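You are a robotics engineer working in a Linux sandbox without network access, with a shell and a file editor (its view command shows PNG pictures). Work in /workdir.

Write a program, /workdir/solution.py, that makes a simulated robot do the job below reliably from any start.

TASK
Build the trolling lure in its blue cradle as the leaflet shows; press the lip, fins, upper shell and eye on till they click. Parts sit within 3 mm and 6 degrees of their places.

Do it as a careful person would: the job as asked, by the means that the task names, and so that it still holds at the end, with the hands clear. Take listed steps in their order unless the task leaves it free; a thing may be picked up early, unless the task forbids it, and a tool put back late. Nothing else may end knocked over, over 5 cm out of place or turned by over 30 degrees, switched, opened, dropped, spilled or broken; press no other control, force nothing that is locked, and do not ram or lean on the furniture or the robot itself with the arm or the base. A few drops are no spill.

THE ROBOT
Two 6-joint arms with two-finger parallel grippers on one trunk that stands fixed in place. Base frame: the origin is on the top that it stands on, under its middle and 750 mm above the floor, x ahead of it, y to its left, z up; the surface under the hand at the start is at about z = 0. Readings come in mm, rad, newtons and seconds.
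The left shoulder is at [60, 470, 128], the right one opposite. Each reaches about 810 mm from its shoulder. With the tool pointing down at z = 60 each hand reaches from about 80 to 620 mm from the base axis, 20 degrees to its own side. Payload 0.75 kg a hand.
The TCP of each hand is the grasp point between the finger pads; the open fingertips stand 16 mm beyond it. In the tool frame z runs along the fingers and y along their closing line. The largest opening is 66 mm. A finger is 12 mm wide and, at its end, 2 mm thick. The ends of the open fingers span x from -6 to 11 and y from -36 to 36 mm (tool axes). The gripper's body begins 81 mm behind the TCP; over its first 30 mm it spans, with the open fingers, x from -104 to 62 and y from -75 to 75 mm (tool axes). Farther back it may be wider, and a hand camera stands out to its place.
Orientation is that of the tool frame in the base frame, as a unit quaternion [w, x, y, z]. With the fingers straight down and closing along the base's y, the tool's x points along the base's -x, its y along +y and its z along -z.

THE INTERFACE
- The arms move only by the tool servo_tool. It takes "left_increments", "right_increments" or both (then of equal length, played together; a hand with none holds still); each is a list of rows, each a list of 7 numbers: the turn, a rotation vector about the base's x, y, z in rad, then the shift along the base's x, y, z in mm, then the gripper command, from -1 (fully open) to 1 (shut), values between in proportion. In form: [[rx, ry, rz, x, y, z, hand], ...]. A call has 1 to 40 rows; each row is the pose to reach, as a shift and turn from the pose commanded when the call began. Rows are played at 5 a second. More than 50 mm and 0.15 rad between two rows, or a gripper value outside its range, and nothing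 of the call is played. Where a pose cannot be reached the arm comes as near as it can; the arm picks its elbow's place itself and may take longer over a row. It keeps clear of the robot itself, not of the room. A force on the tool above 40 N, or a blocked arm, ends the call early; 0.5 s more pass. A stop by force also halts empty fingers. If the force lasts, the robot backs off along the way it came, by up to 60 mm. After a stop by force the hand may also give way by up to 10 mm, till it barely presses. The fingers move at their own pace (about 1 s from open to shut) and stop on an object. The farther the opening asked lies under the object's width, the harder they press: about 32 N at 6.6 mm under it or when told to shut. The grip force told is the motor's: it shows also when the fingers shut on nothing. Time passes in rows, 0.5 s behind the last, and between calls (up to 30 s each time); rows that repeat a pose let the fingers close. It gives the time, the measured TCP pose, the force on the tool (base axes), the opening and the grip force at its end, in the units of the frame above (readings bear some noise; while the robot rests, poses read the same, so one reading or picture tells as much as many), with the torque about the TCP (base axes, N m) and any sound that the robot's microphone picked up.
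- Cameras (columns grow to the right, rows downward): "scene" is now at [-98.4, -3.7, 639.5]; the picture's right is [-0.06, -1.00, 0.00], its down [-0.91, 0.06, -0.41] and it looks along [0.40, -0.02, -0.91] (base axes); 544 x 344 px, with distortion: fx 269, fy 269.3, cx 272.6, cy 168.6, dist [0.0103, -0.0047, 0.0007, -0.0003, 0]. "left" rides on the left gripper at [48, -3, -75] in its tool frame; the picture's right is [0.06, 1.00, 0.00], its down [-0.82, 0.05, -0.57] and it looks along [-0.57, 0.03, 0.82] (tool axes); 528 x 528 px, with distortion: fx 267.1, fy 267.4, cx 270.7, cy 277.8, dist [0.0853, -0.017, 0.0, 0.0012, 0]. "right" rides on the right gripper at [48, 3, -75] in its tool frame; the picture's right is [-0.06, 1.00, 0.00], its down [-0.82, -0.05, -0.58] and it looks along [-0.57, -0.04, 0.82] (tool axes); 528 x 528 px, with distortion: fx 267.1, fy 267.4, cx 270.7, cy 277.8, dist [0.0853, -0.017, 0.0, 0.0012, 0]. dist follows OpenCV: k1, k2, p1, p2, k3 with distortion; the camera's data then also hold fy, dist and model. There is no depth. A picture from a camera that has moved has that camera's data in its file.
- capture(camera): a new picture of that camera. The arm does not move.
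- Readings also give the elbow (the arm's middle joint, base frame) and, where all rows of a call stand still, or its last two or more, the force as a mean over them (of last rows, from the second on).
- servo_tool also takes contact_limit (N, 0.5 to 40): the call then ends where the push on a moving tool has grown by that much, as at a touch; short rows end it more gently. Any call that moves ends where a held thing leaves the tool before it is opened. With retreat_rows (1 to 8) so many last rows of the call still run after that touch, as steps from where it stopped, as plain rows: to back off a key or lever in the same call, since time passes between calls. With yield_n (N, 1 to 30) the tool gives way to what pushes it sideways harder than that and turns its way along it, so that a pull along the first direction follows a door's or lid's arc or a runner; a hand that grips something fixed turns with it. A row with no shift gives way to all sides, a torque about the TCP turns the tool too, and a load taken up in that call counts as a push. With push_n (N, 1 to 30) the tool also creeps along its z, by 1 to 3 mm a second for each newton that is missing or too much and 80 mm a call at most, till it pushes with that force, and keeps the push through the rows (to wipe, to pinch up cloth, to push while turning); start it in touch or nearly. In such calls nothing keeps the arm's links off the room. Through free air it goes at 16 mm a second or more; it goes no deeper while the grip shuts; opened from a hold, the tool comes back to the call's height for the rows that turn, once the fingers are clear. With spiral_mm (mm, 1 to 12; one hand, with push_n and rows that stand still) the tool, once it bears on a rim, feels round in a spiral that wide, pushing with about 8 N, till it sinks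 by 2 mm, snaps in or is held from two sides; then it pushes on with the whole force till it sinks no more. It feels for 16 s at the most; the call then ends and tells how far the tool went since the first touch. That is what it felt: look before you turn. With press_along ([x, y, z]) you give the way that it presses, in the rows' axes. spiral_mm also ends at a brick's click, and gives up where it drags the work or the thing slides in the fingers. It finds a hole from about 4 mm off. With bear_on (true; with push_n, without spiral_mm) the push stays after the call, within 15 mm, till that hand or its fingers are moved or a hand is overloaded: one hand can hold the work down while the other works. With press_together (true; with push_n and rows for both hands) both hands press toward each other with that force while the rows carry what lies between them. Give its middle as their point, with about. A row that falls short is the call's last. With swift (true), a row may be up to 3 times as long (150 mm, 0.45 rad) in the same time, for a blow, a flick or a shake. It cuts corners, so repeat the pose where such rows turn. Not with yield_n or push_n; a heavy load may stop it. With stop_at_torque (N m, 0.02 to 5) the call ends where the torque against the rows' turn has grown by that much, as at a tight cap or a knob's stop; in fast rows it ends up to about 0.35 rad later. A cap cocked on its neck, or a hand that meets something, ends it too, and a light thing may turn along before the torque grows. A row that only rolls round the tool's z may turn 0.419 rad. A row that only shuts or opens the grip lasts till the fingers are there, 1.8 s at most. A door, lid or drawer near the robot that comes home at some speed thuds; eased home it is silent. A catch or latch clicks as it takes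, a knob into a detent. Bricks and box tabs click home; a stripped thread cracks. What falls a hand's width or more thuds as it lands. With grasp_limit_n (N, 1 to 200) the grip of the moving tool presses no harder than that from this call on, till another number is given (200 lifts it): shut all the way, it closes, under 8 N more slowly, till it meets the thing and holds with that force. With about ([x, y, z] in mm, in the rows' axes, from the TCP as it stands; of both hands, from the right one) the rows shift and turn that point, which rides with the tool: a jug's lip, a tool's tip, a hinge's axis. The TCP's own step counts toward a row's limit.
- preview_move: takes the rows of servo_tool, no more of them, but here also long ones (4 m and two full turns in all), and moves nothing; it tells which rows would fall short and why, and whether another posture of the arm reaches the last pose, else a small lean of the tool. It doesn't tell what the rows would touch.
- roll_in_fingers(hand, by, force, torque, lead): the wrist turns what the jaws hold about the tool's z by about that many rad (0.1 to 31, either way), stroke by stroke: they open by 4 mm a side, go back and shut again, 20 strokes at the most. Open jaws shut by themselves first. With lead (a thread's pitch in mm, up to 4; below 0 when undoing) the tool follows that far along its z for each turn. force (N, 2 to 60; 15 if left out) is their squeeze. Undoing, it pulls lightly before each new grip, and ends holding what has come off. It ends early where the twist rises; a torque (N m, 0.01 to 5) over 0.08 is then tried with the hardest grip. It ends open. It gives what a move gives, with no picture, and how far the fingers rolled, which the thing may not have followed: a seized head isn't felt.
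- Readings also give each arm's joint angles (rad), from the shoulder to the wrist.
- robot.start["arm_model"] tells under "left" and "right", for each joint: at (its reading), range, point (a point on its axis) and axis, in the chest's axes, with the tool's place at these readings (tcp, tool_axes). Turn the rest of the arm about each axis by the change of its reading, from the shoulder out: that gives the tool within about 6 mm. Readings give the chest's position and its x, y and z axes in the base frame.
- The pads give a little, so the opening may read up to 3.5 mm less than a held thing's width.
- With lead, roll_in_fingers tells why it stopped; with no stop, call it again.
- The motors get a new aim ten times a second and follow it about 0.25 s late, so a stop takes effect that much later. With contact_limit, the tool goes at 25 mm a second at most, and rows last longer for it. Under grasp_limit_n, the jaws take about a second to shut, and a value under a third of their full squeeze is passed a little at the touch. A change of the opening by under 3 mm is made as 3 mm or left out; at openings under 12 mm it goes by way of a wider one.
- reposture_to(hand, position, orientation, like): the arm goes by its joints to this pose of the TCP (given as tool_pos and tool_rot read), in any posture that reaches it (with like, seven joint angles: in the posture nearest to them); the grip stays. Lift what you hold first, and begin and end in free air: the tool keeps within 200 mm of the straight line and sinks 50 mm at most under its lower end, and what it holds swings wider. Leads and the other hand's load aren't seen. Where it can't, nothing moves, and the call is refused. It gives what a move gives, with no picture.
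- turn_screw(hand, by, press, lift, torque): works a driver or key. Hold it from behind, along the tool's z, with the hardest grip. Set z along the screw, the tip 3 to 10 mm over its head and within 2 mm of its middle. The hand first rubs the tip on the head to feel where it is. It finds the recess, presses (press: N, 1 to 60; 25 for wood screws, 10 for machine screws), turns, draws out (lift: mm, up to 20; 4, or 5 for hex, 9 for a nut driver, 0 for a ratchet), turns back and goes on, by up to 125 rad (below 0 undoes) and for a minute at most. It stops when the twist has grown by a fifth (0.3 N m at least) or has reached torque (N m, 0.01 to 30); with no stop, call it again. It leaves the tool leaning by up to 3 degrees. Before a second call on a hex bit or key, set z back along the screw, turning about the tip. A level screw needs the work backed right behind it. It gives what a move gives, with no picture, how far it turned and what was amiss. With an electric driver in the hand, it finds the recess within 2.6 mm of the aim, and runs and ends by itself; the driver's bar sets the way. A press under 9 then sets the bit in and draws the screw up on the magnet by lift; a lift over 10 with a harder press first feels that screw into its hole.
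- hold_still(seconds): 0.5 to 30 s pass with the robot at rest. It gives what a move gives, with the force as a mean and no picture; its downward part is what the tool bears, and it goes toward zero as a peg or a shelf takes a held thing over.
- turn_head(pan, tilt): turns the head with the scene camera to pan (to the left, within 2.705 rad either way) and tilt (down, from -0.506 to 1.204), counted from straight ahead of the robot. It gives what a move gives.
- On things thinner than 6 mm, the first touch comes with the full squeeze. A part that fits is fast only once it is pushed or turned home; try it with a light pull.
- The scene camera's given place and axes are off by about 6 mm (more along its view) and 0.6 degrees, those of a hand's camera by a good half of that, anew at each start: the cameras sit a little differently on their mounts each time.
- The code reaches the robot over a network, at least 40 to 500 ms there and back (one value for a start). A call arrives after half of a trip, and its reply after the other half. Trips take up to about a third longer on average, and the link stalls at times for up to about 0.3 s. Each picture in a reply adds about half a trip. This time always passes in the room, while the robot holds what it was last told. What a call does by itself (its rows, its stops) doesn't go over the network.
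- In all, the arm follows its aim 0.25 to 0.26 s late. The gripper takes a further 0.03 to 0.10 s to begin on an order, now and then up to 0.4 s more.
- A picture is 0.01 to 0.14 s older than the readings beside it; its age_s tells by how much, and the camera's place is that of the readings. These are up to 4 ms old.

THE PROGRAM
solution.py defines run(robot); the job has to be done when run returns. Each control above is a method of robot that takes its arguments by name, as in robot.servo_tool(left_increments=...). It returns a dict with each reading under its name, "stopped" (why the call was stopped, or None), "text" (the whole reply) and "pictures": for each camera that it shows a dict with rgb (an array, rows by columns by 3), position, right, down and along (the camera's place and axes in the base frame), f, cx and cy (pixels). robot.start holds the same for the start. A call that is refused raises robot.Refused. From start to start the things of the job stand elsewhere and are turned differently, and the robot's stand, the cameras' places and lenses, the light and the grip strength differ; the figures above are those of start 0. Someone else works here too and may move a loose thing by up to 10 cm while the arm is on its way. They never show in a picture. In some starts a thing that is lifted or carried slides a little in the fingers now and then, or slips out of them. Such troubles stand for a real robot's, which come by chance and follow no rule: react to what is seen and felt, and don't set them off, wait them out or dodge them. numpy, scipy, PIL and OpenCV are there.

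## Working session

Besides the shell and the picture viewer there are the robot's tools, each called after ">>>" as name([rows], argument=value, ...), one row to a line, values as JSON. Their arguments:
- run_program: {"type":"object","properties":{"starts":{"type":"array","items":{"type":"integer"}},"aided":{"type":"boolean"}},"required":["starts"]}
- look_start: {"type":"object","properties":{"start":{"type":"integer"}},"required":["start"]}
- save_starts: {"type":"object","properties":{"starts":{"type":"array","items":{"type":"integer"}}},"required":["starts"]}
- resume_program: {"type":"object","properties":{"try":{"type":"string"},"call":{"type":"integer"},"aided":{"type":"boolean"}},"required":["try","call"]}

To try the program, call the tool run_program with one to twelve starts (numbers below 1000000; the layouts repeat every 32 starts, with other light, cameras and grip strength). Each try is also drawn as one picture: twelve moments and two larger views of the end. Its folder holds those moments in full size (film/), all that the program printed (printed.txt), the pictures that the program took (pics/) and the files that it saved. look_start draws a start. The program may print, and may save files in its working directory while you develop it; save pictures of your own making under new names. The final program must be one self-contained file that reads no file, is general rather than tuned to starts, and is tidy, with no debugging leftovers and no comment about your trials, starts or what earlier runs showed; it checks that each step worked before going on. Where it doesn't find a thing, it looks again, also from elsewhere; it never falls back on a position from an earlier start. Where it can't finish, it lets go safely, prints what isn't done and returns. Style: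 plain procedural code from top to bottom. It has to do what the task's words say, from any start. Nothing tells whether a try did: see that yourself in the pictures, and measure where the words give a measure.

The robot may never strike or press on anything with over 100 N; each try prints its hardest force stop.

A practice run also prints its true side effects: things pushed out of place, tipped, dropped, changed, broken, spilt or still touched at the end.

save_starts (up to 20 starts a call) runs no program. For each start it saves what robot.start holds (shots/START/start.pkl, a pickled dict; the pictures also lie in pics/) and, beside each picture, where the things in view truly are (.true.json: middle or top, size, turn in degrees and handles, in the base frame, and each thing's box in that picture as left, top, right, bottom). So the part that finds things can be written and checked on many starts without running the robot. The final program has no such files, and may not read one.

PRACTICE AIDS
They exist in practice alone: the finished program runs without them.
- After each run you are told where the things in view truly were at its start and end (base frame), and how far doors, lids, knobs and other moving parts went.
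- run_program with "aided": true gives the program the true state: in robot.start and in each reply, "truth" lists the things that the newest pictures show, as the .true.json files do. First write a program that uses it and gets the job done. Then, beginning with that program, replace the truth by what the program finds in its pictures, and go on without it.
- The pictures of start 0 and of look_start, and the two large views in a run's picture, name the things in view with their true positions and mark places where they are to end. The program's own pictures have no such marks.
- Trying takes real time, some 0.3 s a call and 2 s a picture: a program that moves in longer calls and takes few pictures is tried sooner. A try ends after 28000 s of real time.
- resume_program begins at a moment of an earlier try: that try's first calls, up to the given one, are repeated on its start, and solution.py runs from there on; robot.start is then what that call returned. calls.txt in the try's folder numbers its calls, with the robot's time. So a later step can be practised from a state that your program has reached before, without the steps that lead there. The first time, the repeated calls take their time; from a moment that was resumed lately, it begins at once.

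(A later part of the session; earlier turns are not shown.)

```bash
cd /workdir && cat src/h_handling.py
```

```text
# ---------------------------------------------------------------- taking a part

def lure():
    return next(part for part in PARTS if part['kind'] == 'lower shell')


def views_on(part, views):
    """The views, less what the other parts hide of this one."""
    shell, centre = lure(), middle(part['kind'], part['pose'])
    if part is shell:
        return [without(view, [other for other in PARTS if other is not shell], 5) for view in views]
    others = [other for other in PARTS if other is not part and not ('shell' in other['kind'] and other['seat'] == 0)]
    return [dict(without(view, [other for other in others if (middle(other['kind'], other['pose']) - centre)
                                @ unit(view['pose'][:3, 3] - centre) > 2]), face=shell['pose']) for view in views]


def gets_to(robot, hand, T):
    """Takes the hand to about T, unless it is there; tells whether it is."""
    if not is_near(tool(hand), T, 20, 0.2):
        travel(robot, hand, T)
    return is_near(tool(hand), T, 25, 0.3)


def approach(robot, hand, T):
    """Brings the fingers to T, at last along their own direction; tells whether they are there."""
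    if not gets_to(robot, hand, backed(T, 27)):
        return False
    settle(robot, hand, backed(T, 16), within=1.0)
    for back in (9, 4, 1):
        step_to(robot, hand, backed(T, back)[:3, 3])
    settle(robot, hand, T, within=0.5, angle=0.1)
    return is_near(tool(hand), T, 4, 0.15)


def shut(robot, hand):
    ARMS[hand]['grip'] = 1.0
    slide(robot, hand, (0, 0, 0), hold=3, grasp_limit_n=200)


def holds(hand, width):
    return max(width - 3.6, 0.6) < ARMS[hand]['width'] < width + 1.5


def confirm(part, views):
    """Fits a lying part anew; tells whether it is still there."""
    kind, views = part['kind'], views_on(part, views)
    found = settled(kind, views, part['pose'])
    trace('confirm', part, found)
    if found['score'] < 0.7 * SURE[kind]:
        WORLD['doubted'].append((kind, middle(kind, part['pose'])))
        return False
    part['pose'] = rested(kind, views, found['pose'])
    return True


SIDE_STEPS = pose([(0, 55, -10), (0, -55, -10), (0, 35, -35), (0, -35, -35), (-25, 0, -30), (25, 0, -30), (0, 0, -40)])


def opening(plan):
    return plan['width'] + PLAY + 3 * (plan['width'] > 40)


def inspect(robot, plan):
    """Views from both sides of the planned grasp and from above it."""
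    hand, T = plan['hand'], backed(plan['tool'], 28)
    aim_grip(hand, opening(plan))
    sides = T @ SIDE_STEPS
    usable = (effort(hand, sides) < 11) & (clearance(widened(height_map(), 10), sides, hand_points(hand)) > 8)
    return [look(robot, hand) for place in [*sides[usable][:2], T] if travel(robot, hand, place)]


def take(robot, part, plan):
    """Picks a part up; tells whether the hand has it."""
    hand, T, width = plan['hand'], plan['tool'], plan['width']
    aim_grip(hand, opening(plan))
    if approach(robot, hand, T):
        trace('at', hand, T, plan['price'])
        if part['kind'] == 'lip' and width > 3 or part['kind'] == 'swivel' and T[2, 3] < floor_at(T[:3, 3]) + 2:
            sink(robot, hand, T[2, 3] - 2.5, 4)
        shut(robot, hand)
        if ARMS[hand]['width'] > width + 1.5:
            trace('wide', ARMS[hand]['width'])
            open_to(robot, hand, opening(plan))
            settle(robot, hand, backed(T, 1.5), within=0.4, angle=0.1)
            shut(robot, hand)
        trace('shut', ARMS[hand]['width'])
        if holds(hand, width):
            in_hand = inverse(tool(hand)) @ part['pose']
            in_hand[1, 3] = (inverse(T) @ part['pose'])[1, 3]
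            part.update({'hand': hand, 'in hand': in_hand, 'as taken': in_hand, 'width': width, 'seat': None})
            move(robot, hand, shifted(tool(hand), 22 * UP), 6.0)
        elif ARMS[hand]['width'] < 1:
            WORLD['doubted'].append((part['kind'], middle(part['kind'], part['pose'])))
    trace('lifted', hand)
    if part['hand'] and holds(hand, width):
        return True
    WORLD['failed grasps'].append(T)
    let_go(robot, hand)
    return False


def lift(robot, hand, by):
    bear(robot, hand, 0 * UP)
    move(robot, hand, shifted(tool(hand), by * UP), 5.0)


def let_go(robot, hand):
    """Opens the fingers a little and draws them off."""
    for part in PARTS:
        if part['hand'] == hand:
            part['hand'] = None
    if touches(hand):
        bear(robot, hand, -2.5 * UP)
    open_to(robot, hand, ARMS[hand]['width'] + 1.5 + LEAVE)
    T = tool(hand)
    step_to(robot, hand, backed(T, 7)[:3, 3])
    move(robot, hand, backed(T, 26), 6.0)


def put_down(robot, part, goal, rest=None):
    """Sets the held part down on the mat, level if it is nearly so; as planned if the hand gets there."""
    hand, kind = part['hand'], part['kind']
    for _ in range(4):
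        if rest is None:
            room = room_without(part)
            rest = best_rest(hand, part, part['in hand'], part['width'], landings(hand, part, goal, room), room)[1]
        R = levelled(kind, rest[:3, :3], RESTING[kind])
        if np.trace(R.T @ rest[:3, :3]) > 2.96:
            rest = set_on(kind, np.array([*middle(kind, rest)[:2], MAT_TOP]), R)
        T, rest = rest @ inverse(part['in hand']), None
        there = gets_to(robot, hand, shifted(T, 22 * UP))
        if not holds(hand, part['width']):
            break
        if there:
            settle(robot, hand, shifted(T, 8 * UP), within=2.0, angle=0.012 if kind == 'lip' else 0.04)
            sink(robot, hand, T[2, 3] - 1.5, 4)
            break
    trace('down', displacement(T, tool(hand)), ARMS[hand]['force'])
    let_go(robot, hand)


# ---------------------------------------------------------------- watching the lure and the held part

def seat_pose(kind, seat):
    return CRADLE if kind == 'lower shell' else lure()['pose'] @ SEATS[kind][seat]


def place_lure(T):
    """Notes where the lure is, with all that sits in it."""
    lure()['pose'] = T
    for part in PARTS:
        if part['seat'] is not None and part is not lure():
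            part['pose'] = seat_pose(part['kind'], part['seat'])


def refit(part, views, spread, others, shifts):
    """The part fitted from where it was, or from one of the other poses if that does clearly better; and its share."""
    kind, views, fits = part['kind'], views_on(part, views), []
    slid = sorted((slide_over(kind, views, T, shifts) for T in others), key=lambda tried: -tried[0])
    for start in [part['pose']] + [T for _, T in slid[:2]]:
        T, share = fit_part(kind, views, start, spread, (6, 4, 3, 2, 2) if 'shell' in kind else (4, 3, 2, 2))
        far = np.linalg.norm(displacement(part['pose'], T).reshape(2, 3), axis=1) @ [0.4, 0.01]
        fits.append((share - 0.08 * bool(fits) - far * min(2 * fits[0][1] if fits else 1, 1), share, T))
    _, share, T = max(fits, key=lambda fit: fit[0])
    return T, share


def see_lure(views):
    """Fits the lure anew; tells whether it lies home in its cradle."""
    top = next((part for part in PARTS if part['kind'] == 'upper shell' and part['seat'] is not None), lure())
    spread = np.array([.02, .04 if top is lure() else .004, .01, 1.5, 1.5, 1.5])
    T, share = refit(top, views, spread, CRADLE @ pose(R=spin(0, np.arange(-.2, .21, .05))),
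                     box((0,), np.arange(-16, 17, 2), np.arange(0, 9, 2)))
    if share < 0.55:
        upset = CRADLE @ pose(R=turn(box((-.08, 0, .08), np.arange(-.5, .51, .125), 0)))
        wide = refit(top, views, 4 * spread, upset, box(np.arange(-12, 13, 3), np.arange(-24, 25, 3), (0, 3, 6)))
        T, share = wide if wide[1] > max(share + 0.15, 0.45) else (T, share)
    trace('lure', T, share)
    if share > 0.25:
        place_lure(T)
    off = np.abs(gap(CRADLE, lure()['pose']))
    return (off < np.array([0.02, 0.075, 0.04, 2.5, 2.5, 2]) + (top is not lure()) * np.array([.02, 0, 0, 0, 1, 4])).all()


def see_held(part, views, jolted):
    """Fits a held part anew, also where it has slid. Lead shows too faintly for a wide search, and a ball needs none."""
    kind, T = part['kind'], tool(part['hand'])
    axes = np.kron(np.eye(2), T[:3, :3])
    spread = axes @ np.diag(np.square([.05, .06, .05, 2, .6, 2])) @ axes.T
    if kind == 'lead' and not jolted:
        fitted, share = fit_part(kind, views_on(part, views), T @ part['as taken'], spread / 40, (3, 2, 2))
    else:
        fitted, share = refit(part, views, spread, T @ pose(R=spin(1, np.arange(-.3, .31, .1))) @ part['in hand'],
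                              box(np.arange(-6, 6.1), (0,), np.arange(-6, 6.1)) @ T[:3, :3].T)
    trace('held', inverse(T) @ fitted, part['in hand'], share)
    if share > 0.25 and kind != 'ball':
        in_hand = inverse(T) @ fitted
        swing = turn_vector(in_hand[:3, :3] @ part['as taken'][:3, :3].T)[1]
        if 'shell' in kind and abs(swing) > 0.07:
            # A shell may swing freely about the closing line; it then levels itself as it is set down.
            pivot = pose((0, 0, min(inverse(part['as taken'])[2, 3], 0)))
            in_hand = pivot @ pose(R=spin(1, -swing)) @ inverse(pivot) @ in_hand
            trace('swing', swing)
        part['pose'], part['in hand'] = T @ in_hand, in_hand


# ---------------------------------------------------------------- putting a part in its place

CLICKING = {'lip': (0, 8.5, 7), 'belly fin': (0, 0, 6), 'back fin': (0, 0, 6), 'tail fin': (0, 0, 6),
            'upper shell': (0, 5, 18.7), 'eye': (0, 0, 9.3)}      # and where a finger presses each
# The lip enters its slot with its inner corner first, and a little outside its place.
LIP_ENTRY = pose((0, 1.0, 0), spin(0, 0.03))


def aim_pose(part, seat, height):
    """The held part's pose at this height on its way into its seat."""
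    goal = seat_pose(part['kind'], seat)
    entry = goal @ LIP_ENTRY if part['kind'] == 'lip' else goal
    return shifted(nearest_same(part['kind'], part['pose'], entry), height * goal[:3, 2])


def height_over(part, seat):
    return gap(seat_pose(part['kind'], seat), part['pose'])[5]


def bring(robot, part, seat):
    """Carries the held part over its seat, with the other hand watching; tells whether it got there."""
    hand, kind, goal = part['hand'], part['kind'], seat_pose(part['kind'], seat)
    prices, T = fittings(hand, kind, goal, inverse(part['in hand'])[None], part['width'], room_without(part))
    best = (np.minimum(prices, 50 + effort(hand, T)) + 0.1 * way_to(hand, T)).argmin()
    there = gets_to(robot, hand, shifted(T[best, 0], (ENTRY[kind] + 13) * UP)) and holds(hand, part['width'])
    if there:
        watch(robot, OTHER[hand], middle(kind, goal) + 10 * UP, goal[:3, 0] * (kind == 'lip'))
    return there


def line_up(robot, part, seat, jolted):
    """Lines the held part up just over its seat, by both cameras; tells whether it is there and still in the hand."""
    hand, kind = part['hand'], part['kind']
    angle = 0.008 if 'shell' in kind else 0.02 if kind == 'lip' else 0.03
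    for attempt in range(5):
        views = [look(robot, side) for side in HANDS]
        if kind != 'lower shell':
            see_lure(views)
        see_held(part, views, jolted)
        aim, point = aim_pose(part, seat, ENTRY[kind] + 2.5), part['in hand'][:3, 3]
        T, miss = aim @ inverse(part['in hand']), displacement(part['pose'], aim)
        trace('miss', miss)
        if np.hypot(*miss[3:5]) < 0.6 and abs(miss[5]) < 1.5 and np.linalg.norm(miss[:3]) < 1.5 * angle:
            break
        if np.linalg.norm(miss[:3]) > angle * (1.5 if attempt else 1) and joint_room(hand, T) > -0.1:
            settle(robot, hand, shifted(T, 9 * UP), point, 9, angle)
        if part['pose'][2, 3] > aim[2, 3] + 7:
            step_to(robot, hand, aim[:3, 3] + 3 * UP, point)
        settle(robot, hand, T, point, 0.35, 4)
        if ARMS[hand]['force'][2] > 8:
            trace('bumped')
            lift(robot, hand, 6)
            jolted = True
        if not holds(hand, part['width']):
            return False
    return is_near(part['pose'], aim, 4, 0.12)


def lower(robot, part, seat):
    """Lowers the held part into its seat, feeling for it if it lands on the rim; tells whether it went in."""
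    hand, kind, point = part['hand'], part['kind'], part['in hand'][:3, 3]
    for height in (ENTRY[kind] + 0.3, ENTRY[kind] - 2):
        step_to(robot, hand, aim_pose(part, seat, height)[:3, 3], point)
    bottom = tool(hand)[2, 3] - height_over(part, seat) + LOWEST[kind]
    inside = max(ENTRY[kind] - 2.8, RELEASE[kind] + 1)
    sink(robot, hand, bottom)
    trace('low', gap(seat_pose(kind, seat), part['pose'])[3:], ARMS[hand]['force'])
    if height_over(part, seat) > inside and kind != 'lower shell':
        feel(robot, hand)
        sink(robot, hand, bottom)
        trace('felt', gap(seat_pose(kind, seat), part['pose'])[3:], ARMS[hand]['force'])
    return height_over(part, seat) < inside


def rock(robot, hand):
    """Pushes the held lure down and toward each of the cradle's stops, so that it drops between them."""
    for force in ((0, 0, -8), (0, 17, -8), (0, -17, -8), (0, 5, -8)):
        bear(robot, hand, np.array(force, float))
        trace('rock', tool(hand)[:3, 3], ARMS[hand]['force'])


def press(robot, hand, clicks, most):
    """Presses down harder and harder, till more than so many clicks have been heard."""
    for force in range(12, most + 1, 3):
        if WORLD['clicks'] > clicks or ARMS[hand]['force'][2] < force - 1 and bear(robot, hand, -force * UP)['stopped']:
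            break
        trace('press', force, tool(hand)[:3, 3], ARMS[hand]['force'].round())


def poke(robot, hand, part, clicks=None):
    """Touches a seated part with the ends of the shut fingers, this hand's if it can; gives the hand that did it.

    A swivel's ring is only pushed down till it lies level. Any other part is pressed till it clicks."""
    kind, room = part['kind'], room_without(part)
    T = pose(carry(part['pose'], np.array([CLICKING.get(kind, (0, 23, 1))]))[0] + 3 * UP, tool_turns((0, 10, 20, 30)))
    askew = np.abs(T[:, :3, 0] @ part['pose'][:3, 1]) * (kind in ('lip', 'swivel')) + 5 * np.abs(T[:, 2, 0]) * (kind == 'swivel')
    prices = np.array([np.minimum(strain(side, T, 2, 0, room), 50 + effort(side, backed(T, 25))) + 0.3 * way_to(side, T)
                       + 6 * askew + 10 * (1 + T[:, 2, 2]) + 4 * (side != hand) for side in HANDS])
    hand, T = HANDS[prices.min(1).argmin()], T[prices.min(0).argmin()]
    ARMS[hand]['grip'] = 1.0
    if travel(robot, hand, backed(T, 25)):
        if approach(robot, hand, T):
            sink(robot, hand, T[2, 3] - (3.5 if kind == 'swivel' else 5))
            trace('poke', tool(hand)[:3, 3] - T[:3, 3] + 3 * UP, ARMS[hand]['force'])
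            press(robot, hand, clicks, {'swivel': 0, 'lip': 24}.get(kind, 30))
        bear(robot, hand, 0 * UP)
        move(robot, hand, backed(T, 24), 6.0)
    return hand


def put_in(robot, part, seat, clicks):
    """Puts the held part into its seat, presses it home and lets go; tells whether it may be there now."""
    hand, kind, went_in = part['hand'], part['kind'], False
    for attempt in range(4):
        if bring(robot, part, seat) and line_up(robot, part, seat, attempt > 0):
            went_in = lower(robot, part, seat) or WORLD['clicks'] > clicks
        if went_in or not holds(hand, part['width']):
            break
        lift(robot, hand, 10)
    if not holds(hand, part['width']):
        trace('LOST', part)
        went_in = 'shell' not in kind and np.hypot(*gap(seat_pose(kind, seat), part['pose'])[3:5]) < 8
    elif not went_in:
        put_down(robot, part, seat_pose(kind, seat))
    elif kind == 'lower shell':
        rock(robot, hand)
    elif kind in CLICKING:
        if kind == 'lip' and WORLD['clicks'] == clicks:
            inward = seat_pose(kind, seat) @ pose((0, -0.7, height_over(part, seat)))
            step_to(robot, hand, inward[:3, 3], part['in hand'][:3, 3])
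        press(robot, hand, clicks, 24)
    if part['hand']:
        let_go(robot, hand)
    if went_in:
        part['seat'], part['pose'] = seat, seat_pose(kind, seat)
    return went_in


def reseat(robot):
    """Takes the lure by its sides, where it rides on one of the cradle's stops, and rocks it in; gives the idle hand."""
    T = lure()['pose'] @ np.array([row[0] for row in GRASPS['lower shell']])
    _, hand, best = min((price, hand, best) for hand in HANDS
                        for best, price in enumerate(effort(hand, T) + 0.1 * way_to(hand, T) + 0.02 * T[:, 1, 3]))
    aim_grip(hand, 66)
    travel(robot, hand, backed(T[best], 32))
    if approach(robot, hand, T[best]):
        shut(robot, hand)
    if holds(hand, 54):
        goal, off = CRADLE @ inverse(lure()['pose']) @ T[best], np.abs(gap(CRADLE, lure()['pose']))
        if np.hypot(*off[3:5]) > 2 or off[1] > 0.05:
            settle(robot, hand, shifted(goal, 8 * UP), within=0.6)
        sink(robot, hand, goal[2, 3])
        rock(robot, hand)
        place_lure(CRADLE)
    let_go(robot, hand)
    return OTHER[hand]


def lure_is_home(robot, watcher=None):
    """Looks whether the lure lies home in its cradle, and puts that right; gives the views that show it so, if any.

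    A watcher is sent for if neither hand sees both ends."""
    ends = carry(CRADLE, box(0, (-80, 80), 0))
    for _ in range(4):
        views = [look(robot, hand) for hand in HANDS]
        if watcher and not any(in_sight(view, ends).all() for view in views) and watch(robot, watcher, CRADLE[:3, 3]):
            views.append(look(robot, watcher))
        WORLD['lure home'] = see_lure(views)
        if WORLD['lure home']:
            return views
        trace('reseat')
        watcher = reseat(robot)
    return []


def sits(part, views):
    """Whether the views show a part in its seat. The seats' own rims must not pass for a ball or a swivel's barrel."""
    kind, T = part['kind'], part['pose']
    views = [view for view in views_on(part, views) if in_sight(view, carry(T, CLOUDS[kind][::20])).mean() > 0.4]
    if kind == 'ball':
        T, glint = by_shine(views, T)
        share = glint * outshines(views, T[:3, 3], (4,)) * is_near(T, part['pose'], 4, 1)
    else:
        views = [without(view, [{'kind': 'ball', 'pose': T}] * (kind == 'swivel'), 8) for view in views]
        T, share = fit_part(kind, views, T, [.02] * 3 + [.5, .5, .7], (3, 2, 2))
    trace('seat', displacement(part['pose'], T), share, len(views))
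    return share > 0.3
```

```bash
cd /workdir && cat src/f_finding.py
```

```text
# ---------------------------------------------------------------- finding the parts

# The colours a kind may have, against the mat's grey: log red over green, and log yellow over blue.
HUES = {'belly fin': (.7, 3, .1, 1.05), 'tail fin': (.6, 1.6, .6, 2.5), 'back fin': (-3, -.35, -.2, .8),
        'brass': (-.1, .55, .7, 3), 'eye': (-.1, .55, .7, 3), 'lead': (-.2, .2, -.3, .3), 'ball': (-.2, .25, -.2, .45),
        'swivel': (-.2, .25, -.3, .4), 'lip': (-.3, .15, -.35, .3), 'lower shell': (-.15, .3, -.1, .6),
        'upper shell': (-.6, 1.2, .8, 4)}
YAWS = spin(2, np.radians(np.arange(0, 360, 15)))
FLIP, ON_SIDE = spin(0, np.pi), spin(1, np.pi / 2)
ROLLS = spin(1, np.radians((0, 30, -30, 60, -60, 90)))      # a swivel's barrel lies on any of its flats


def on_peg(toward):
    """A fin lies level on its holders, or on its peg and its blade's edge with either face up."""
    tipped = [turn(0.17 * np.cross(UP, face @ unit(toward))) @ face for face in (np.eye(3), FLIP)]
    return np.vstack([YAWS] + [YAWS @ R for R in tipped])


RESTING = {'ball': YAWS[:1], 'lead': np.vstack([YAWS[:1], YAWS[:12] @ ON_SIDE]),
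           'brass': np.vstack([YAWS[:1], YAWS[:12] @ ON_SIDE]), 'swivel': np.vstack(YAWS @ ROLLS[:, None]),
           'eye': np.vstack([YAWS[:1], [FLIP], YAWS @ ON_SIDE, YAWS[::2] @ spin(1, 0.88)]),
           'lip': np.vstack([YAWS @ ON_SIDE, YAWS @ spin(0, 0.138)]), 'tail fin': on_peg((0, -1, 0))[:48],
           'belly fin': on_peg((-1, -.3, 0)), 'back fin': on_peg((1, 0, 0)),
           'lower shell': YAWS, 'upper shell': YAWS}
ANY_TILT = np.vstack([spin(1, np.radians((0, 45, 90, 135, 180)))]
                     + [spin(1, tilt) @ YAWS[::step] for tilt, step in zip(np.radians((30, 65, 115, 150)), (4, 3, 3, 4))]
                     + [ON_SIDE @ YAWS[3::3]])
# The turns that leave a part looking the same.
OVER = np.array([np.eye(3), spin(1, np.pi)])
SAME = {kind: pose(R=turns) for kinds, turns in (
    (SHAPES, OVER[:1]), (('swivel', 'lip', 'tail fin'), OVER), (('lead', 'brass'), np.vstack([YAWS, YAWS @ FLIP])),
    (('eye',), YAWS), (('ball',), np.vstack([YAWS @ spin(0, roll) for roll in (0, -.2, .2)]))) for kind in kinds}
# These look the same either way up, but click only one way up, which has to be found by trying.
KEYED = ('lip', 'tail fin')
WAYS = {kind: turns[:1] if kind in KEYED else turns for kind, turns in SAME.items()}
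# Where the kit's holders take the parts.
HOMES = {'lower shell': [pose((100, 129, 34))], 'upper shell': [pose((100, -140, 20))],
         'lead': [pose((-105, y, 21)) for y in (270, 220)], 'brass': [pose((-53, y, 20)) for y in (270, 220)],
         'ball': [pose((8, y, 24)) for y in (270, 220, 170)],
         'swivel': [pose((22, y, 23), spin(2, np.pi)) for y in (100, 38, -24)],
         'lip': [pose((28, -157.8, 31))], 'eye': [pose((28, -231.7, 20))]}
SURE = {'lower shell': .45, 'upper shell': .42, 'lead': .36, 'brass': .3, 'ball': .36, 'swivel': .45, 'lip': .48,
        'belly fin': .45, 'back fin': .45, 'tail fin': .45, 'eye': .42}
MIDDLES = {kind: (cloud.min(0) + cloud.max(0)) / 2 for kind, cloud in CLOUDS.items()}
RADII = {kind: np.linalg.norm(cloud - MIDDLES[kind], axis=1).max() for kind, cloud in CLOUDS.items()}


def middle(kind, T):
    return carry(T, MIDDLES[kind][None])[..., 0, :]


def learn_grey(hand, views):
    spots = box(np.arange(-5, 60, 10), np.arange(-300, 300, 10), MAT_TOP)
    found = [colours(view, project(view, spots))[in_sight(view, spots)] for view in views]
    ARMS[hand]['grey'] = np.median(np.log(np.vstack(found) + 6), axis=0)


def in_sight(view, points):
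    ahead = unit(points - view['pose'][:3, 3]) @ view['pose'][:3, 2] > 0.55
    return ahead & (sample(view['free'], project(view, points), False) > 0)


def has_hue(kind, view, rgb):
    red, green, blue = np.moveaxis(np.log(rgb + np.float32(6)) - ARMS[view['hand']]['grey'].astype(np.float32), -1, 0)
    low, high, dull, vivid = HUES[kind]
    redness, yellowness = red - green, (red + green) / 2 - blue
    return (low < redness) & (redness < high) & (dull < yellowness) & (yellowness < vivid)


def blocks_of(tops, bottom=MAT_TOP):
    return [box((x - a / 2, x + a / 2), (y - b / 2, y + b / 2), (bottom, top)) for x, y, a, b, top in tops]


def rim_of(x, y, length, width, top):
    """A rectangle's rim as short pieces."""
    return [piece for side in (-.5, .5) for k in np.arange(-.45, .5, .1)
            for piece in ((x + side * length, y + k * width, 0, width / 10, top),
                          (x + k * length, y + side * width, length / 10, 0, top))]


WOODEN_BLOCKS = blocks_of(HOLDERS + STANDS)
RIB_BLOCKS = blocks_of(RIBS + POSTS)
RIM_BLOCKS = blocks_of(rim_of(*PLATE)) + blocks_of(rim_of(0, 0, *2 * MAT_HALF, MAT_TOP), 0)


def floor_at(places, lure_too=True):
    """The height of the table, the mat, the cradle's plate or the lower shell's face at these places."""
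    on_plate = (np.abs(places[..., :2] - PLATE[:2]) < np.array(PLATE[2:4]) / 2).all(-1)
    floor = np.where(on_plate, PLATE[4], MAT_TOP * (np.abs(places[..., :2]) < MAT_HALF).all(-1))
    if lure_too and any(part['seat'] is not None for part in PARTS):
        x, y = np.moveaxis(places[..., :2] - CRADLE[:2, 3], -1, 0)
        floor = np.where(np.abs(x) < np.interp(y, *np.transpose(SHELL_WIDTHS), left=0, right=0), CRADLE[2, 3], floor)
    return floor


def is_grey(kind):
    return HUES[kind][0] < 0 < HUES[kind][1] and HUES[kind][2] < 0


def unexplained(views, kind, spots):
    """A map over the spots, of a kind's colour or, if it is grey, of edges that nothing known explains."""
    known = [part for part in PARTS if part['kind'] != 'lower shell' or part['seat'] is None]
    total = weights = np.zeros(spots.shape[:2])
    for view in views:
        free = without(view, known, 10)['free']
        for block in WOODEN_BLOCKS + is_grey(kind) * (RIB_BLOCKS + RIM_BLOCKS * (kind != 'ball')):
            blot(free, view, block, 7)
        pixels = project(view, spots)
        if kind == 'ball':
            signs = 2 * shine(view, spots - 2 * UP)
        elif is_grey(kind):
            plain = cv2.morphologyEx(view['smooth'], cv2.MORPH_OPEN, np.ones((3, 3)))
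            plain = cv2.GaussianBlur(np.log(plain / np.float32(64) + 12), (0, 0), 0.8)
            edges = np.sqrt(sum(cv2.Sobel(plain, cv2.CV_32F, *k) ** 2 for k in ((1, 0), (0, 1))).mean(2)) / 8
            signs = np.clip((sample(edges, pixels) - .015) / .05, 0, 1)
        else:
            signs = has_hue(kind, view, colours(view, pixels))
        near = np.minimum(150 / np.linalg.norm(spots - view['pose'][:3, 3], axis=-1), 1) ** 2
        weight = in_sight(dict(view, free=free), spots) * near
        total, weights = total + weight * signs, weights + weight
    return cv2.GaussianBlur(total, (0, 0), 1) / (cv2.GaussianBlur(weights, (0, 0), 1) + 0.1)


def best_views(views, place, count=4):
    """The nearest views that show a place, from differing sides."""
    around = place + box((-7, 7), (-7, 7), (0,))
    showing = [view for view in views if in_sight(view, around).sum() >= 3]
    chosen = []
    for view in sorted(showing, key=lambda view: np.linalg.norm(view['pose'][:3, 3] - place)):
        if all(np.linalg.norm(view['pose'][:3, 3] - other['pose'][:3, 3]) > 15 for other in chosen):
            chosen.append(view)
    return chosen[:count]


def slide_over(kind, views, T, shifts):
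    """The best of these shifts of a pose, by the edges under its outline, and its score."""
    total, count = 0, 10
    for view in views:
        points, at, normal, bright = silhouette(kind, view, T)
        points, at, normal, bright = (column[::len(at) // 30 + 1] for column in (points, at, normal, bright))
        guides = carry(T, points if 'shell' in kind else MIDDLES[kind][None])
        moved = at + project(view, guides + shifts[:, None]) - project(view, guides)
        if len(at):
            apart = 1.5 + RADII[kind] / 20
            inside, outside = colours(view, moved - apart * normal), colours(view, moved + apart * normal)
            step = contrast(inside, outside, bright, SHAPES[kind][1]) * 60 / ((inside + outside).mean(-1) / 2 + 12)
            total, count = total + np.clip(step / 20, -0.3, 1).sum(1), count + len(at)
    return (total.max() / count, shifted(T, shifts[total.argmax()])) if count > 10 else (0.0, T)


def likeness(kind, views, T):
    """The share of the part's body that shows the part's colour. Glare may pale a colour in some of the views."""
    body = carry(T, MIDDLES[kind] + 0.8 * (CLOUDS[kind][::len(CLOUDS[kind]) // 100] - MIDDLES[kind]))
    seen = [has_hue(kind, view, colours(view, project(view, body))[in_sight(view, body)]) for view in views]
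    shares = [like.mean() for like in seen if len(like) > 10] or [0]
    return np.mean(shares) if is_grey(kind) else max(shares)


def shine(view, places):
    """How much of a highlight shows where balls at these places would mirror the lamps overhead, from 0 to 1."""
    mirror = places + 6 * unit(unit(view['pose'][:3, 3] - places) + UP)
    return sample(view['glint'], project(view, mirror)) / 255


def by_shine(views, T):
    """A ball's pose moved to where its highlight shows best, and how well."""
    places = T[:3, 3] + box(np.arange(-5, 5.1, 0.5), np.arange(-5, 5.1, 0.5), 0)
    seen = np.array([in_sight(view, places) for view in views] + [0 * places[:, 0]])
    level = sum(shine(view, places) * weight for view, weight in zip(views, seen)) / (seen.sum(0) + 0.3)
    best = cv2.GaussianBlur(level.reshape(21, 21), (0, 0), 2).argmax()
    return pose(places[best], T[:3, :3]), level[best]


def outshines(views, place, radii=(5.5, 7.5)):
    """How much brighter the middle of a ball at this place is than the most of it and its rim, from 0 to 1."""
    inner = place + box(*[np.linspace(-2.8, 2.8, 7)] * 3)
    ratios = [0.0]
    for view in views:
        ray = unit(place - view['pose'][:3, 3])
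        across = unit(np.cross(ray, (1, 0, 0)))
        rim = place + lathe([(radius, 0) for radius in radii]) @ np.array([across, np.cross(ray, across), ray])
        values = [colours(view, project(view, points)).min(-1) + 12 for points in (inner, rim)]
        ratios.append(np.percentile(values[0], 99) / max(np.percentile(values[0], 65), np.percentile(values[1], 80)))
    return np.clip((np.mean(ratios[1:] or ratios) - 1.05) / 0.4, 0, 1)


def by_ring(views, T):
    """A swivel's pose rolled onto the flat at which its bright ring shows best."""
    centre, ring = carry(T, np.array([[0, 23, 0]])), lathe([(4.9, 0)], 24)[np.r_[:15, 22:24]] + [0, 23, 0]
    total = 0.05 * (np.arange(len(ROLLS)) == 0)
    for view in views:
        if in_sight(view, carry(T, ring)).mean() > 0.8:
            scale = view['focal'][0] / np.linalg.norm(view['pose'][:3, 3] - centre)
            at = project(view, carry(T @ pose(R=ROLLS), ring))[:, None]
            outward = unit(at - project(view, centre))
            at = at + scale * box(np.arange(-1.5, 1.6, .25), np.arange(-1.5, 1.6, .25), 0)[:, None, :2]
            on, *beside = (np.log(colours(view, at + scale * by * outward).mean(-1) + 12) for by in (0, 1.6, -1.6))
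            total = total + np.clip(on - np.max(beside, axis=0), 0, 0.6).mean(-1).max(-1)
    return T @ pose(R=ROLLS[total.argmax()])


def by_pupil(views, T):
    """The pose of an eye near T, of all the ways it may lie, that its outline and its black pupil bear out best."""
    head, fits = pose((0, 0, 3.5)), []
    for R in RESTING['eye']:
        fitted, score = fit_part('eye', views, pose((T @ head)[:3, 3], R) @ inverse(head), [.08] * 3 + [2] * 3, (4, 3, 2))
        for view in views:
            pupil, iris = (np.percentile(colours(view, project(view, carry(fitted, lathe([ring]))))[:, 0], share) + 12
                           for ring, share in (((1.8, 9), 50), ((5, 7.8), 30)))
            facing = np.clip(fitted[:3, 2] @ unit(view['pose'][:3, 3] - T[:3, 3]) / 0.3, 0, 1)
            score += facing * np.clip(np.log(iris / pupil) - 0.3, -0.3, 0.3) / len(views)
        fits.append((score, fitted))
    return max(fits, key=lambda fit: fit[0])[1]


def by_shade(views, T):
    """How much its shade speaks for a weight at T: even all over its top if it stands, and just along its length if it lies."""
    upright, along = abs(T[2, 2]) > 0.9, T[:3, 2]
    lines = (lathe([(1, 11), (3.5, 11)])[None] if upright else 6.5 * (turn(np.outer(np.linspace(-.7, .7, 5), along)) @ UP)[:, None]
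             + np.outer([-15, *np.linspace(-8, 8, 9), 15], along))
    shades = np.log([colours(view, project(view, T[:3, 3] + lines)).mean(-1) + 6 for view in views] or [1 + 0 * lines[..., 0]])
    if not upright and np.median(np.abs(shades[..., [0, -1]] - shades[..., [1, -2]]).mean(1), axis=0).min() < 0.1:
        return 0.6
    return 1.35 if np.median(shades[..., 1:-1].std(-1).mean(-1)) < 0.06 else 0.9


def tried_at(kind, views, place, thorough=False):
    """The likeliest poses of a part of this kind at a place: at rest on the floor or, if thorough, in any way."""
    size, turns = RADII[kind], RESTING[kind]
    reach = np.linspace(-1, 1, 7) * max(size / 3, 5.4)
    shifts = box(reach, reach, (0, 6, 12) if 'fin' in kind or thorough else (0,))
    floors = np.unique(floor_at(place + box((-6, 0, 6), (-6, 0, 6), 0))) if size < 15 or thorough else [floor_at(place)]
    if kind == 'ball':
        return [pose((*place[:2], floor + 6)) for floor in floors]
    if 'shell' in kind:
        turns = (spin(2, np.radians(np.arange(0, 360, 6)))[:, None] @ spin(0, np.array([0, -.15, .15])[:1 + 2 * thorough]))
        shifts, floors = box(np.arange(-35, 36, 7), np.arange(-35, 36, 7), (0, 11, 22)), [floor_at(place)]
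    elif thorough:
        turns = YAWS[::2, None] @ ANY_TILT[:len(ANY_TILT) if size > 15 else 5]
    tries = []
    for floor in floors:
        for R in turns.reshape(-1, 3, 3):
            T = pose(place - R @ MIDDLES[kind], R)
            T[2, 3] = floor - (CLOUDS[kind] @ R[2]).min()
            tries.append(slide_over(kind, views[:4 - thorough], T, shifts))
    tries.sort(key=lambda tried: -tried[0])
    return [T for score, T in tries[:8 if thorough else 4 if size > 15 else 2] if score > 0.2]


def settled(kind, views, T, thorough=False):
    """A part fitted from a rough pose, with a score for how well the pictures bear it out."""
    if RADII[kind] > 15:
        for reaches in [(14, 11, 8)] * ('shell' in kind) + [(8, 6, 4, 3), (5, 3, 2, 2)]:
            T, share = fit_part(kind, views, T, [0.3] * 3 + [6] * 3, reaches)
    elif kind == 'ball':
        T, glint = by_shine(views, T)
        T, share = fit_part(kind, views, T, [0.1] * 3 + [0.3, 0.3, 0.1], (3, 2, 2))
        share = glint * outshines(views, T[:3, 3]) * (0.6 + min(share, 0.4))
    else:
        # The shadow beside a lying lead weight can pass for its edge.
        starts = shifted(T, np.outer((0, -2.4, 2.4), np.cross(UP, T[:3, 2]))) if kind == 'lead' and abs(T[2, 2]) < 0.5 else [T]
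        spread = [0.1 + 0.2 * thorough] * 3 + [6, 6, 0.4 + 3 * thorough]
        T, share = max((fit_part(kind, views, start, spread, (4, 3, 2, 2)) for start in starts), key=lambda fit: fit[1])
    points = carry(T, CLOUDS[kind][::4])
    if kind == 'lead':
        share *= by_shade(views, T)
    if RADII[kind] < 15:
        share *= min(np.mean([in_sight(view, points).mean() for view in views] or [0]) / 0.9, 1)
    floors = np.array([floor_at(points + by, False) for by in box((-3, 3), (-3, 3), 0)])
    lies = ((floors.min(0) - points[:, 2]).max() < 4 and (points[:, 2] - floor_at(points)).min() < 17
            and WORLD['walls'][cells(middle(kind, T))] < 2)
    score = share * min(likeness(kind, views, T) / 0.4, 1) * (lies or 'shell' in kind) * (1 if len(views) > 1 else 0.5)
    for other, place in WORLD['doubted'] if 'fin' not in kind else []:
        score *= 0.8 if other == kind and np.linalg.norm(place - middle(kind, T)) < 6 else 1
    return {'kind': kind, 'pose': T, 'score': score, 'hand': None, 'seat': None, 'views': views}


def levelled(kind, R, resting):
    """R tipped into the nearest of these ways of lying."""
    ups = (resting[:, 2] @ SAME[kind][:, :3, :3]).reshape(-1, 3)
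    return turn(np.cross(R @ ups[(ups @ R[2]).argmax()], UP)) @ R


def rested(kind, views, T):
    """A fitted pose, or, if the pictures bear that out about as well, the like one at rest on the ground or in a holder."""
    if kind == 'ball':
        return T
    T = by_pupil(views, T) if kind == 'eye' else T
    homes = [home for home in HOMES.get(kind, []) if np.linalg.norm(home[:3, 3] - T[:3, 3]) < 4 + 4 * (kind == 'lip')]
    ways = homes[0][:3, :3] @ ROLLS[:None if kind == 'swivel' else 1] if homes else RESTING[kind]
    level = levelled(kind, T[:3, :3], ways)
    level = pose(middle(kind, T) - level @ MIDDLES[kind], level)
    points = carry(level, CLOUDS[kind])
    ground = np.min([WORLD['ground'][cells(points + by)] for by in box((-1.5, 1.5), (-1.5, 1.5), 0)], axis=0)
    drop = homes[0][2, 3] - level[2, 3] if homes else (np.maximum(ground, floor_at(points)) - points[:, 2]).max()
    spread = [.01, .01, .1, 3, 3, .2]
    sight = np.sum([unit(view['pose'][:3, 3] - level[:3, 3]) for view in views] + [UP], axis=0)
    level, share = fit_part(kind, views, shifted(level, drop * sight / sight[2]), spread, (5, 3, 2, 2))
    if kind == 'swivel':
        level, share = fit_part(kind, views, by_ring(views, level), spread, (3, 2, 2))
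    free = fit_part(kind, views, T, POSE_NOISE, (2,))[1]
    trace('rested', displacement(T, level), share, free)
    return level if -14 < drop < 5 and share > (0.9 if 'fin' in kind or drop < -5 else 0.8) * free else T


def candidates(views, kind, around, radius, thorough):
    """Fits of a kind at the places where the views show most signs of it."""
    xs, ys = (np.arange(c - r, c + r, 2.0) for c, r in zip(around, radius))
    spots = np.stack([*np.meshgrid(xs, ys, indexing='ij'), np.zeros((len(xs), len(ys)))], -1)
    open_table = cv2.erode(WORLD['walls'][cells(spots)], np.ones((7, 7))) == 0
    count = (20 if RADII[kind] < 15 else 12) if is_grey(kind) and 'shell' not in kind else 4 + 6 * (RADII[kind] < 15)
    found, tried = [], [np.full(3, np.inf)]
    clear = [without(view, [part for part in PARTS if part['kind'] != 'lower shell' or part['seat'] is None], 3)
             for view in views]
    for height in {'lead': (8, 20), 'lip': (3, 22), 'ball': (8,)}.get(kind, (8, 20)[:1 + thorough]):
        spots[..., 2] = floor_at(spots) + height
        blur = 7.5 if (kind, height) == ('lip', 3) else max(RADII[kind] / 6, 2)
        level = cv2.GaussianBlur((unexplained(views, kind, spots) * open_table).astype(np.float32), (0, 0), blur)
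        peaks = np.argwhere((level == cv2.dilate(level, np.ones((5, 5)))) & (level > 0.1))
        for place in spots[tuple(peaks[np.argsort(-level[tuple(peaks.T)])].T)][:count // (1 + 2 * thorough)]:
            if np.linalg.norm((tried - place)[:, :2], axis=1).min() > 3:
                tried.append(place)
                near = best_views(clear, place)
                found += [settled(kind, near, T, thorough) for T in tried_at(kind, near, place, thorough)]
    return found


def apart(part, other):
    """Whether a part can be where it is said to be, given another one. Things may lie on the lure."""
    if other['seat'] is not None and 'shell' in part['kind'] + other['kind']:
        return True
    inner = [carry(one['pose'], MIDDLES[one['kind']] + 0.7 * (CLOUDS[one['kind']][::8] - MIDDLES[one['kind']]))[:, :2]
             for one in (part, other)]
    return cKDTree(inner[0]).query(inner[1])[0].min() > 1.5


def missing():
    return {kind: count for kind in SHAPES
            if (count := len(SEATS.get(kind, [0])) - sum(part['kind'] == kind for part in PARTS)) > 0}


def accept(found, least):
    for part in sorted(found, key=lambda part: -part['score']):
        if part['score'] > least * SURE[part['kind']] and part['kind'] in missing() and all(
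                apart(part, other) for other in PARTS if other['hand'] is None):
            part['pose'] = rested(part['kind'], part.pop('views'), part['pose'])
            if part['kind'] in KEYED and part['pose'][2, 2] < 0:
                part['pose'] = part['pose'] @ pose(R=OVER[1])
            PARTS.append(part)


def find_parts(views, around=(60, 0), radius=(310, 480), wanted=SHAPES, thorough=False, least=1.0):
    """Adds to the known parts those of the missing ones that these views show."""
    accept([settled(kind, best_views(views, middle(kind, T)), T) for kind in missing() for T in HOMES.get(kind, [])
            if kind in wanted and (np.abs(T[:2, 3] - around) < radius).all()], 1.3)
    for kinds in (('lower shell', 'upper shell'), ('tail fin', 'belly fin', 'back fin', 'eye', 'brass'),
                  ('lip', 'swivel'), ('ball', 'lead')):
        accept([part for kind in kinds if kind in missing() and kind in wanted
                for way in {thorough, thorough or 'fin' in kind}
                for part in candidates(views, kind, around, radius, way)], least)


def find_leaflet(views):
    """The pose of the middle of the leaflet's lower edge, or None."""
    xs, ys = np.arange(130, 230.0), np.arange(-390, 390.0)
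    spots = np.stack([*np.meshgrid(xs, ys, indexing='ij'), np.zeros((len(xs), len(ys)))], -1)
    rise, weight = 0, 0.1
    for view in views:
        seen = in_sight(view, spots)
        value = np.log(colours(view, project(view, spots)).mean(-1) + 12)
        step = np.roll(value, -5, 0) - np.roll(value, 1, 0)
        rise, weight = rise + seen * np.clip(step / 0.3, -1, 1), weight + seen
    along = np.r_[np.arange(-206, 207, 4), np.outer((-1, 1), np.arange(216, 260, 4)).ravel()]
    tries = box(np.arange(154, 202), np.arange(-120, 121, 3), np.radians(np.arange(-4, 4.1, 0.5)))
    points = np.dstack([tries[:, 1:2] + along - ys[0], tries[:, :1] - tries[:, 2:] * along - xs[0]])
    score = (sample((rise / weight).astype(np.float32), points) * np.sign(LEAFLET_HALF - np.abs(along))).mean(1)
    x, y, yaw = tries[score.argmax()]
    return pose((x, y, 0), spin(2, yaw)) if score.max() > 0.3 else None
```

```bash
cd /workdir && cat src/d_parts.py
```

```text
# ---------------------------------------------------------------- the parts
#
# A part is a union of convex pieces, given by their corners. The lure's frame lies in the middle of
# the face between its shells, with y toward the nose and x toward the back.

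def prism(corners, half):
    return np.array([(x, y, z) for x, y in corners for z in (-half, half)], float)


def lathe(profile, count=20):
    """A body of revolution about z from (radius, height) pairs."""
    angle = np.arange(count) * 2 * np.pi / count
    grow = 2 / (1 + np.cos(np.pi / count))
    return np.vstack([np.c_[grow * r * np.cos(angle), grow * r * np.sin(angle), np.full(count, z)] for r, z in profile])


def circle(x, y, z, radius, bright, facing=1):
    """Edge points on a circle. Each has a place, an outward direction, the way its face looks and its inner side."""
    angle = np.arange(16) * np.pi / 8
    out = np.c_[np.cos(angle), np.sin(angle), 0 * angle]
    return np.c_[[x, y, z] + radius * out, out, np.tile([0, 0, facing, bright], (16, 1))]


def on_both_ends(z, radius):
    return np.vstack([circle(0, 0, side * z, radius, EITHER, side) for side in (1, -1)])


def border(corners, z, bright, spacing=4):
    """Edge points round a counter-clockwise polygon."""
    rows = []
    for a, b in zip(np.array(corners, float), np.roll(corners, -1, 0)):
        count = int(np.linalg.norm(b - a) / spacing) + 1
        rows += [[*a + (b - a) * (k + 0.5) / count, z, *unit([b[1] - a[1], a[0] - b[0], 0]), *UP, bright]
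                 for k in range(count)]
    return np.array(rows)


def lip_rim():
    """Both edges of the lip's narrow rim, which catches the light."""
    half = [(0, 7)] + [(y, z) for z, y in LIP_PADDLE]
    rows = border([(y, -z) for y, z in half] + half[::-1], 0, BRIGHT, 1.5)
    return np.array([[1.5 * side, y, z, side, 0, 0, 0, out_y, out_z, BRIGHT]
                     for y, z, _, out_y, out_z in rows[:, :5] for side in (1, -1)])


SHELL_WIDTHS = [(-106.2, 11.1), (-79, 16.4), (-54, 20.7), (-29, 24.3), (-10, 26.1), (10, 26.9), (34, 27.4), (52, 26.8),
                (66, 25.6), (81, 22.3), (93, 17.9), (101, 12.8), (106.2, 8.3)]
SHELL_RIM = [(w, y) for y, w in SHELL_WIDTHS] + [(-w, y) for y, w in SHELL_WIDTHS[::-1]]


def on_dome(x, y):
    """The point of the upper shell's outside over (x, y)."""
    width = np.interp(y, *np.transpose(SHELL_WIDTHS))
    rise = np.maximum(1 - np.abs(x / (width - 0.6)) ** 2.8, 0) ** (1 / 2.8)
    return np.stack(np.broadcast_arrays(x, y, rise * (0.68 * width + 0.5)), -1)


ACROSS = np.outer((-1, 1), (1, .997, .98, .95, .9, .82, .72, .6, .45, .27, .1)).ravel()
DOME = np.vstack([on_dome((w - 0.6) * ACROSS, y) for y, w in SHELL_WIDTHS])


def stripe_marks():
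    """The edges of the upper shell's black stripes."""
    rows = []
    for centre, width in ((-80.3, 9.8), (-57, 10), (-31.5, 10.1), (-4, 10.5), (23.5, 10.6), (48.9, 10.7)):
        x = np.interp(centre + 2, *np.transpose(SHELL_WIDTHS)) * np.array([-.72, -.6, -.2, 0, .3, .6])
        for side, bend in ((-1, (4.9, 3.7, .8, 0, -1.25, -3.2)), (1, (-1.4, -.9, -.1, 0, .15, .2))):
            y = centre + side * width / 2 + np.array(bend)
            outward = side * unit(np.c_[-np.gradient(y, x), 1 + 0 * x, 0 * x])
            rows.append(np.c_[on_dome(x, y), outward, np.tile([*UP, DARK], (len(x), 1))])
    return np.vstack(rows)


SEATS = {
    'lead': [pose((-10, 40, 0)), pose((-10, 16, 0))],
    'brass': [pose((-9, -8, 0)), pose((-7, -30, 0))],
    'ball': [pose((11, y, 0)) for y in (60, 34, 8)],
    'swivel': [pose((2, 90, 0)), pose((-11, 64, 0), spin(2, np.pi / 2)), pose((-5, -52, 0), spin(2, np.pi / 2))],
    'lip': [pose((-9, 83, 0), spin(2, np.radians(40)))],
    'belly fin': [pose((-5, -74, 0))], 'back fin': [pose((13, -24, 0))], 'tail fin': [pose((0, -95, 0))],
    'upper shell': [pose()], 'eye': [pose((5.2, 80.3, 16))]}
HOLES = {'lead': 6.7, 'brass': 5.7, 'ball': 7.0, 'belly fin': 4.7, 'back fin': 4.7, 'tail fin': 4.7}
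PEG = lathe([(3.7, -6), (4.5, -5.2), (4.5, 5.2), (3.7, 6)])
PEG_ENDS = on_both_ends(5.5, 4.2)
LIP_PADDLE = [(7, 16.5), (15.8, 24.5), (17.4, 36), (17.2, 41), (15, 45.6), (11.5, 48.4), (7, 49.5)]
TAIL_HALF = [(0, -13.3), (4.6, -13.3), (18.3, -33.3), (18.9, -35.5), (17.8, -38.2), (14.8, -39.6), (0, -35.8)]
RED, GREEN, YELLOW, AMBER, GREY = (1, -1, 0), (-.8, 1.3, -.5), (.5, .5, -1), (1.2, -.6, -.6), (.33, .34, .33)
# pieces; the mix of colours that sets the part off, and its side of the outline; edges on its top
SHAPES = {
    'lower shell': ([DOME * [1, 1, -1]], GREY, None, np.vstack(
        [border(SHELL_RIM, 0, BRIGHT)] + [circle(*T[:3, 3], r, DARK) for kind, r in HOLES.items() for T in SEATS[kind]]
        + [border(carry(T, box((-5.3, 5.3), (-6.4, 6.4), 0))[[0, 1, 3, 2], :2], 0, DARK) for T in SEATS['swivel']]
        + [border(carry(SEATS['lip'][0], box((-1.7, 1.7), (-.2, 13), 0))[[0, 1, 3, 2], :2], 0, DARK)])),
    'upper shell': ([DOME], YELLOW, BRIGHT, np.vstack([stripe_marks(), circle(*SEATS['eye'][0][:3, 3], 3.2, EITHER)])),
    'lead': ([lathe([(5.4, -11), (6.5, -9.9), (6.5, 9.9), (5.4, 11)])], GREY, EITHER,
             np.vstack([on_both_ends(11, 5.4), on_both_ends(9.9, 6.5)])),
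    'brass': ([lathe([(4.5, -10), (5.5, -9), (5.5, 9), (4.5, 10)])], YELLOW, BRIGHT,
              np.vstack([on_both_ends(10, 4.5), on_both_ends(9, 5.5)])),
    'ball': ([lathe([(6.04 * np.sin(a), 6.04 * np.cos(a)) for a in np.linspace(0, np.pi, 11)])], GREY, EITHER, None),
    'swivel': ([lathe([(3.6, -6), (4.7, -4), (5, 0), (4.7, 4), (3.6, 6)]) @ spin(0, np.pi / 2),
                lathe([(1.2, 6), (1.2, 18)], 8) @ spin(0, np.pi / 2),
                lathe([(5, -1), (5.7, -.7), (6, 0), (5.7, .7), (5, 1)]) + [0, 23, 0]], GREY, EITHER,
               on_both_ends(0, 4) + 23 * np.eye(10)[1]),
    'lip': ([box((-1.5, 1.5), (0, 17), (-7, 7)),
             np.array([(x, y, side * z) for z, y in LIP_PADDLE for side in (-1, 1) for x in (-1.5, 1.5)])],
            GREY, EITHER, lip_rim()),
    'belly fin': ([PEG, box((-14.5, 0), (-4.5, 4.5), (-1.5, 1.5)),
                   prism([(-15.5, 7.2), (-11.3, -19.5), (-21.5, -21), (-23.5, -20.1), (-30.4, -8.5), (-30.8, -5.5),
                          (-29.4, -3.4)], 1.5)], RED, BRIGHT, PEG_ENDS),
    'back fin': ([PEG, box((0, 14), (-4.5, 4.5), (-1.5, 1.5)),
                  prism([(14.9, 23.7), (30.5, 15.7), (32.5, 13.7), (33.2, 11), (25.3, -22.8), (23.7, -25.6), (21, -27),
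                         (10.5, -29.9)], 1.5)], GREEN, BRIGHT, PEG_ENDS),
    'tail fin': ([PEG, box((-4.5, 4.5), (-14, 0), (-1.5, 1.5)), prism(TAIL_HALF, 1.5),
                  prism(TAIL_HALF, 1.5) * [-1, 1, 1]], RED, BRIGHT, PEG_ENDS),
    'eye': ([lathe([(6.4, 0), (7, 1), (7, 4.5), (6, 7), (4, 8.5), (0, 9.3)]), lathe([(3, -5), (3, 0)])],
            AMBER, BRIGHT, circle(0, 0, 8.8, 3.2, DARK))}


def under_face(view, points):
    """Which points the lower shell's face hides."""
    eye, points = carry(inverse(view['face']), view['pose'][None, :3, 3]), carry(inverse(view['face']), points)
    x, y, _ = (points + (eye - points) * (points[:, 2] / (points[:, 2] - eye[:, 2]))[:, None]).T
    return (points[:, 2] < 0.5) & (np.abs(x) < np.interp(y, *np.transpose(SHELL_WIDTHS), left=0, right=0))


def silhouette(kind, view, T):
    """Points of the part on its outline in a view, with their pixels, outward normals and kinds of edge."""
    pieces, _, bright, marks = SHAPES[kind]
    points, at, normal, hulls, owner = [], [], [], [], []
    for number, piece in enumerate(pieces if bright else []):
        pixels = project(view, carry(T, piece))
        order = cv2.convexHull(pixels.astype(np.float32), returnPoints=False).ravel()
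        order = np.append(order, order[0])
        sides = np.diff(pixels[order], axis=0)
        length = np.r_[0, np.cumsum(np.linalg.norm(sides, axis=1))]
        count = int(np.clip(length[-1] / 3, 12, 120))
        walk = np.interp((np.arange(count) + 0.5) / count * length[-1], length, np.arange(len(length)))
        side, share = walk.astype(int), (walk % 1)[:, None]
        outward = unit(sides[:, ::-1] * [1, -1])
        points.append(piece[order[side]] * (1 - share) + piece[order[side + 1]] * share)
        normal.append(outward[side])
        owner.append(np.full(count, number))
        hulls.append((outward, (outward * pixels[order[:-1]]).sum(1)))
    rows = np.zeros((0, 8))
    if bright:
        points, normal, owner = np.vstack(points), np.vstack(normal), np.concatenate(owner)
        at = project(view, carry(T, points))
        shown = np.all([((at + 1.5 * normal) @ outward.T - level).max(1) > 0 for outward, level in hulls], axis=0)
        rows = np.c_[points, at, normal, np.full(len(at), bright)][shown]
    if marks is not None:
        outward, facing = marks[:, 3:6] @ T[:3, :3].T, marks[:, 6:9] @ T[:3, :3].T
        at, normal = image_normals(view, carry(T, marks[:, :3]), np.cross(facing, outward), outward)
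        shown = (facing @ unit(view['pose'][:3, 3] - T[:3, 3]) > 0.25) & (facing[:, 2] > 0.3)
        rows = np.vstack([rows, np.c_[marks[:, :3], at, normal, marks[:, 9]][shown]])
    rows = rows[sample(view['free'], rows[:, 3:5], False) > 0]
    if 'face' in view:
        rows = rows[~under_face(view, carry(T, rows[:, :3]))]
    return rows[:, :3], rows[:, 3:5], rows[:, 5:7], rows[:, 7]


def fit_part(kind, views, T, spread, reaches=(6, 4, 3, 2, 2), expected=None):
    """The part's pose that best fits its edges in the views, and the share of them that was found.

    spread tells how far it may be from the expected pose: about and along the mat's axes, or as a covariance."""
    expected = T if expected is None else expected
    prior = np.linalg.inv(np.diag(np.square(spread)) if np.ndim(spread) == 1 else spread)
    share = 0.0
    for reach in reaches:
        terms = []
        for view in views:
            points, at, normal, bright = silhouette(kind, view, T)
            if len(points) > 3:
                terms.append((view, points, normal, *find_edges(view, at, normal, bright, reach, SHAPES[kind][1])))
        if not terms:
            return T, 0.0
        weight = np.concatenate([term[4] for term in terms])
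        for _ in range(2):
            miss, J = slopes(lambda d: np.hstack([
                ((project(view, carry(displaced(T, d), points)) - found) * normal).sum(-1)
                for view, points, normal, found, _ in terms]), np.zeros(6), POSE_NOISE / 10)
            W = weight / (1 + (3 * miss / reach) ** 2) ** 2 * 4 / reach ** 2
            T = displaced(T, -np.linalg.solve(J.T @ (J * W[:, None]) + prior,
                                              J.T @ (W * miss) + prior @ displacement(expected, T)))
        share = (weight / (1 + (miss / 0.9) ** 2)).mean()
    return T, share
```

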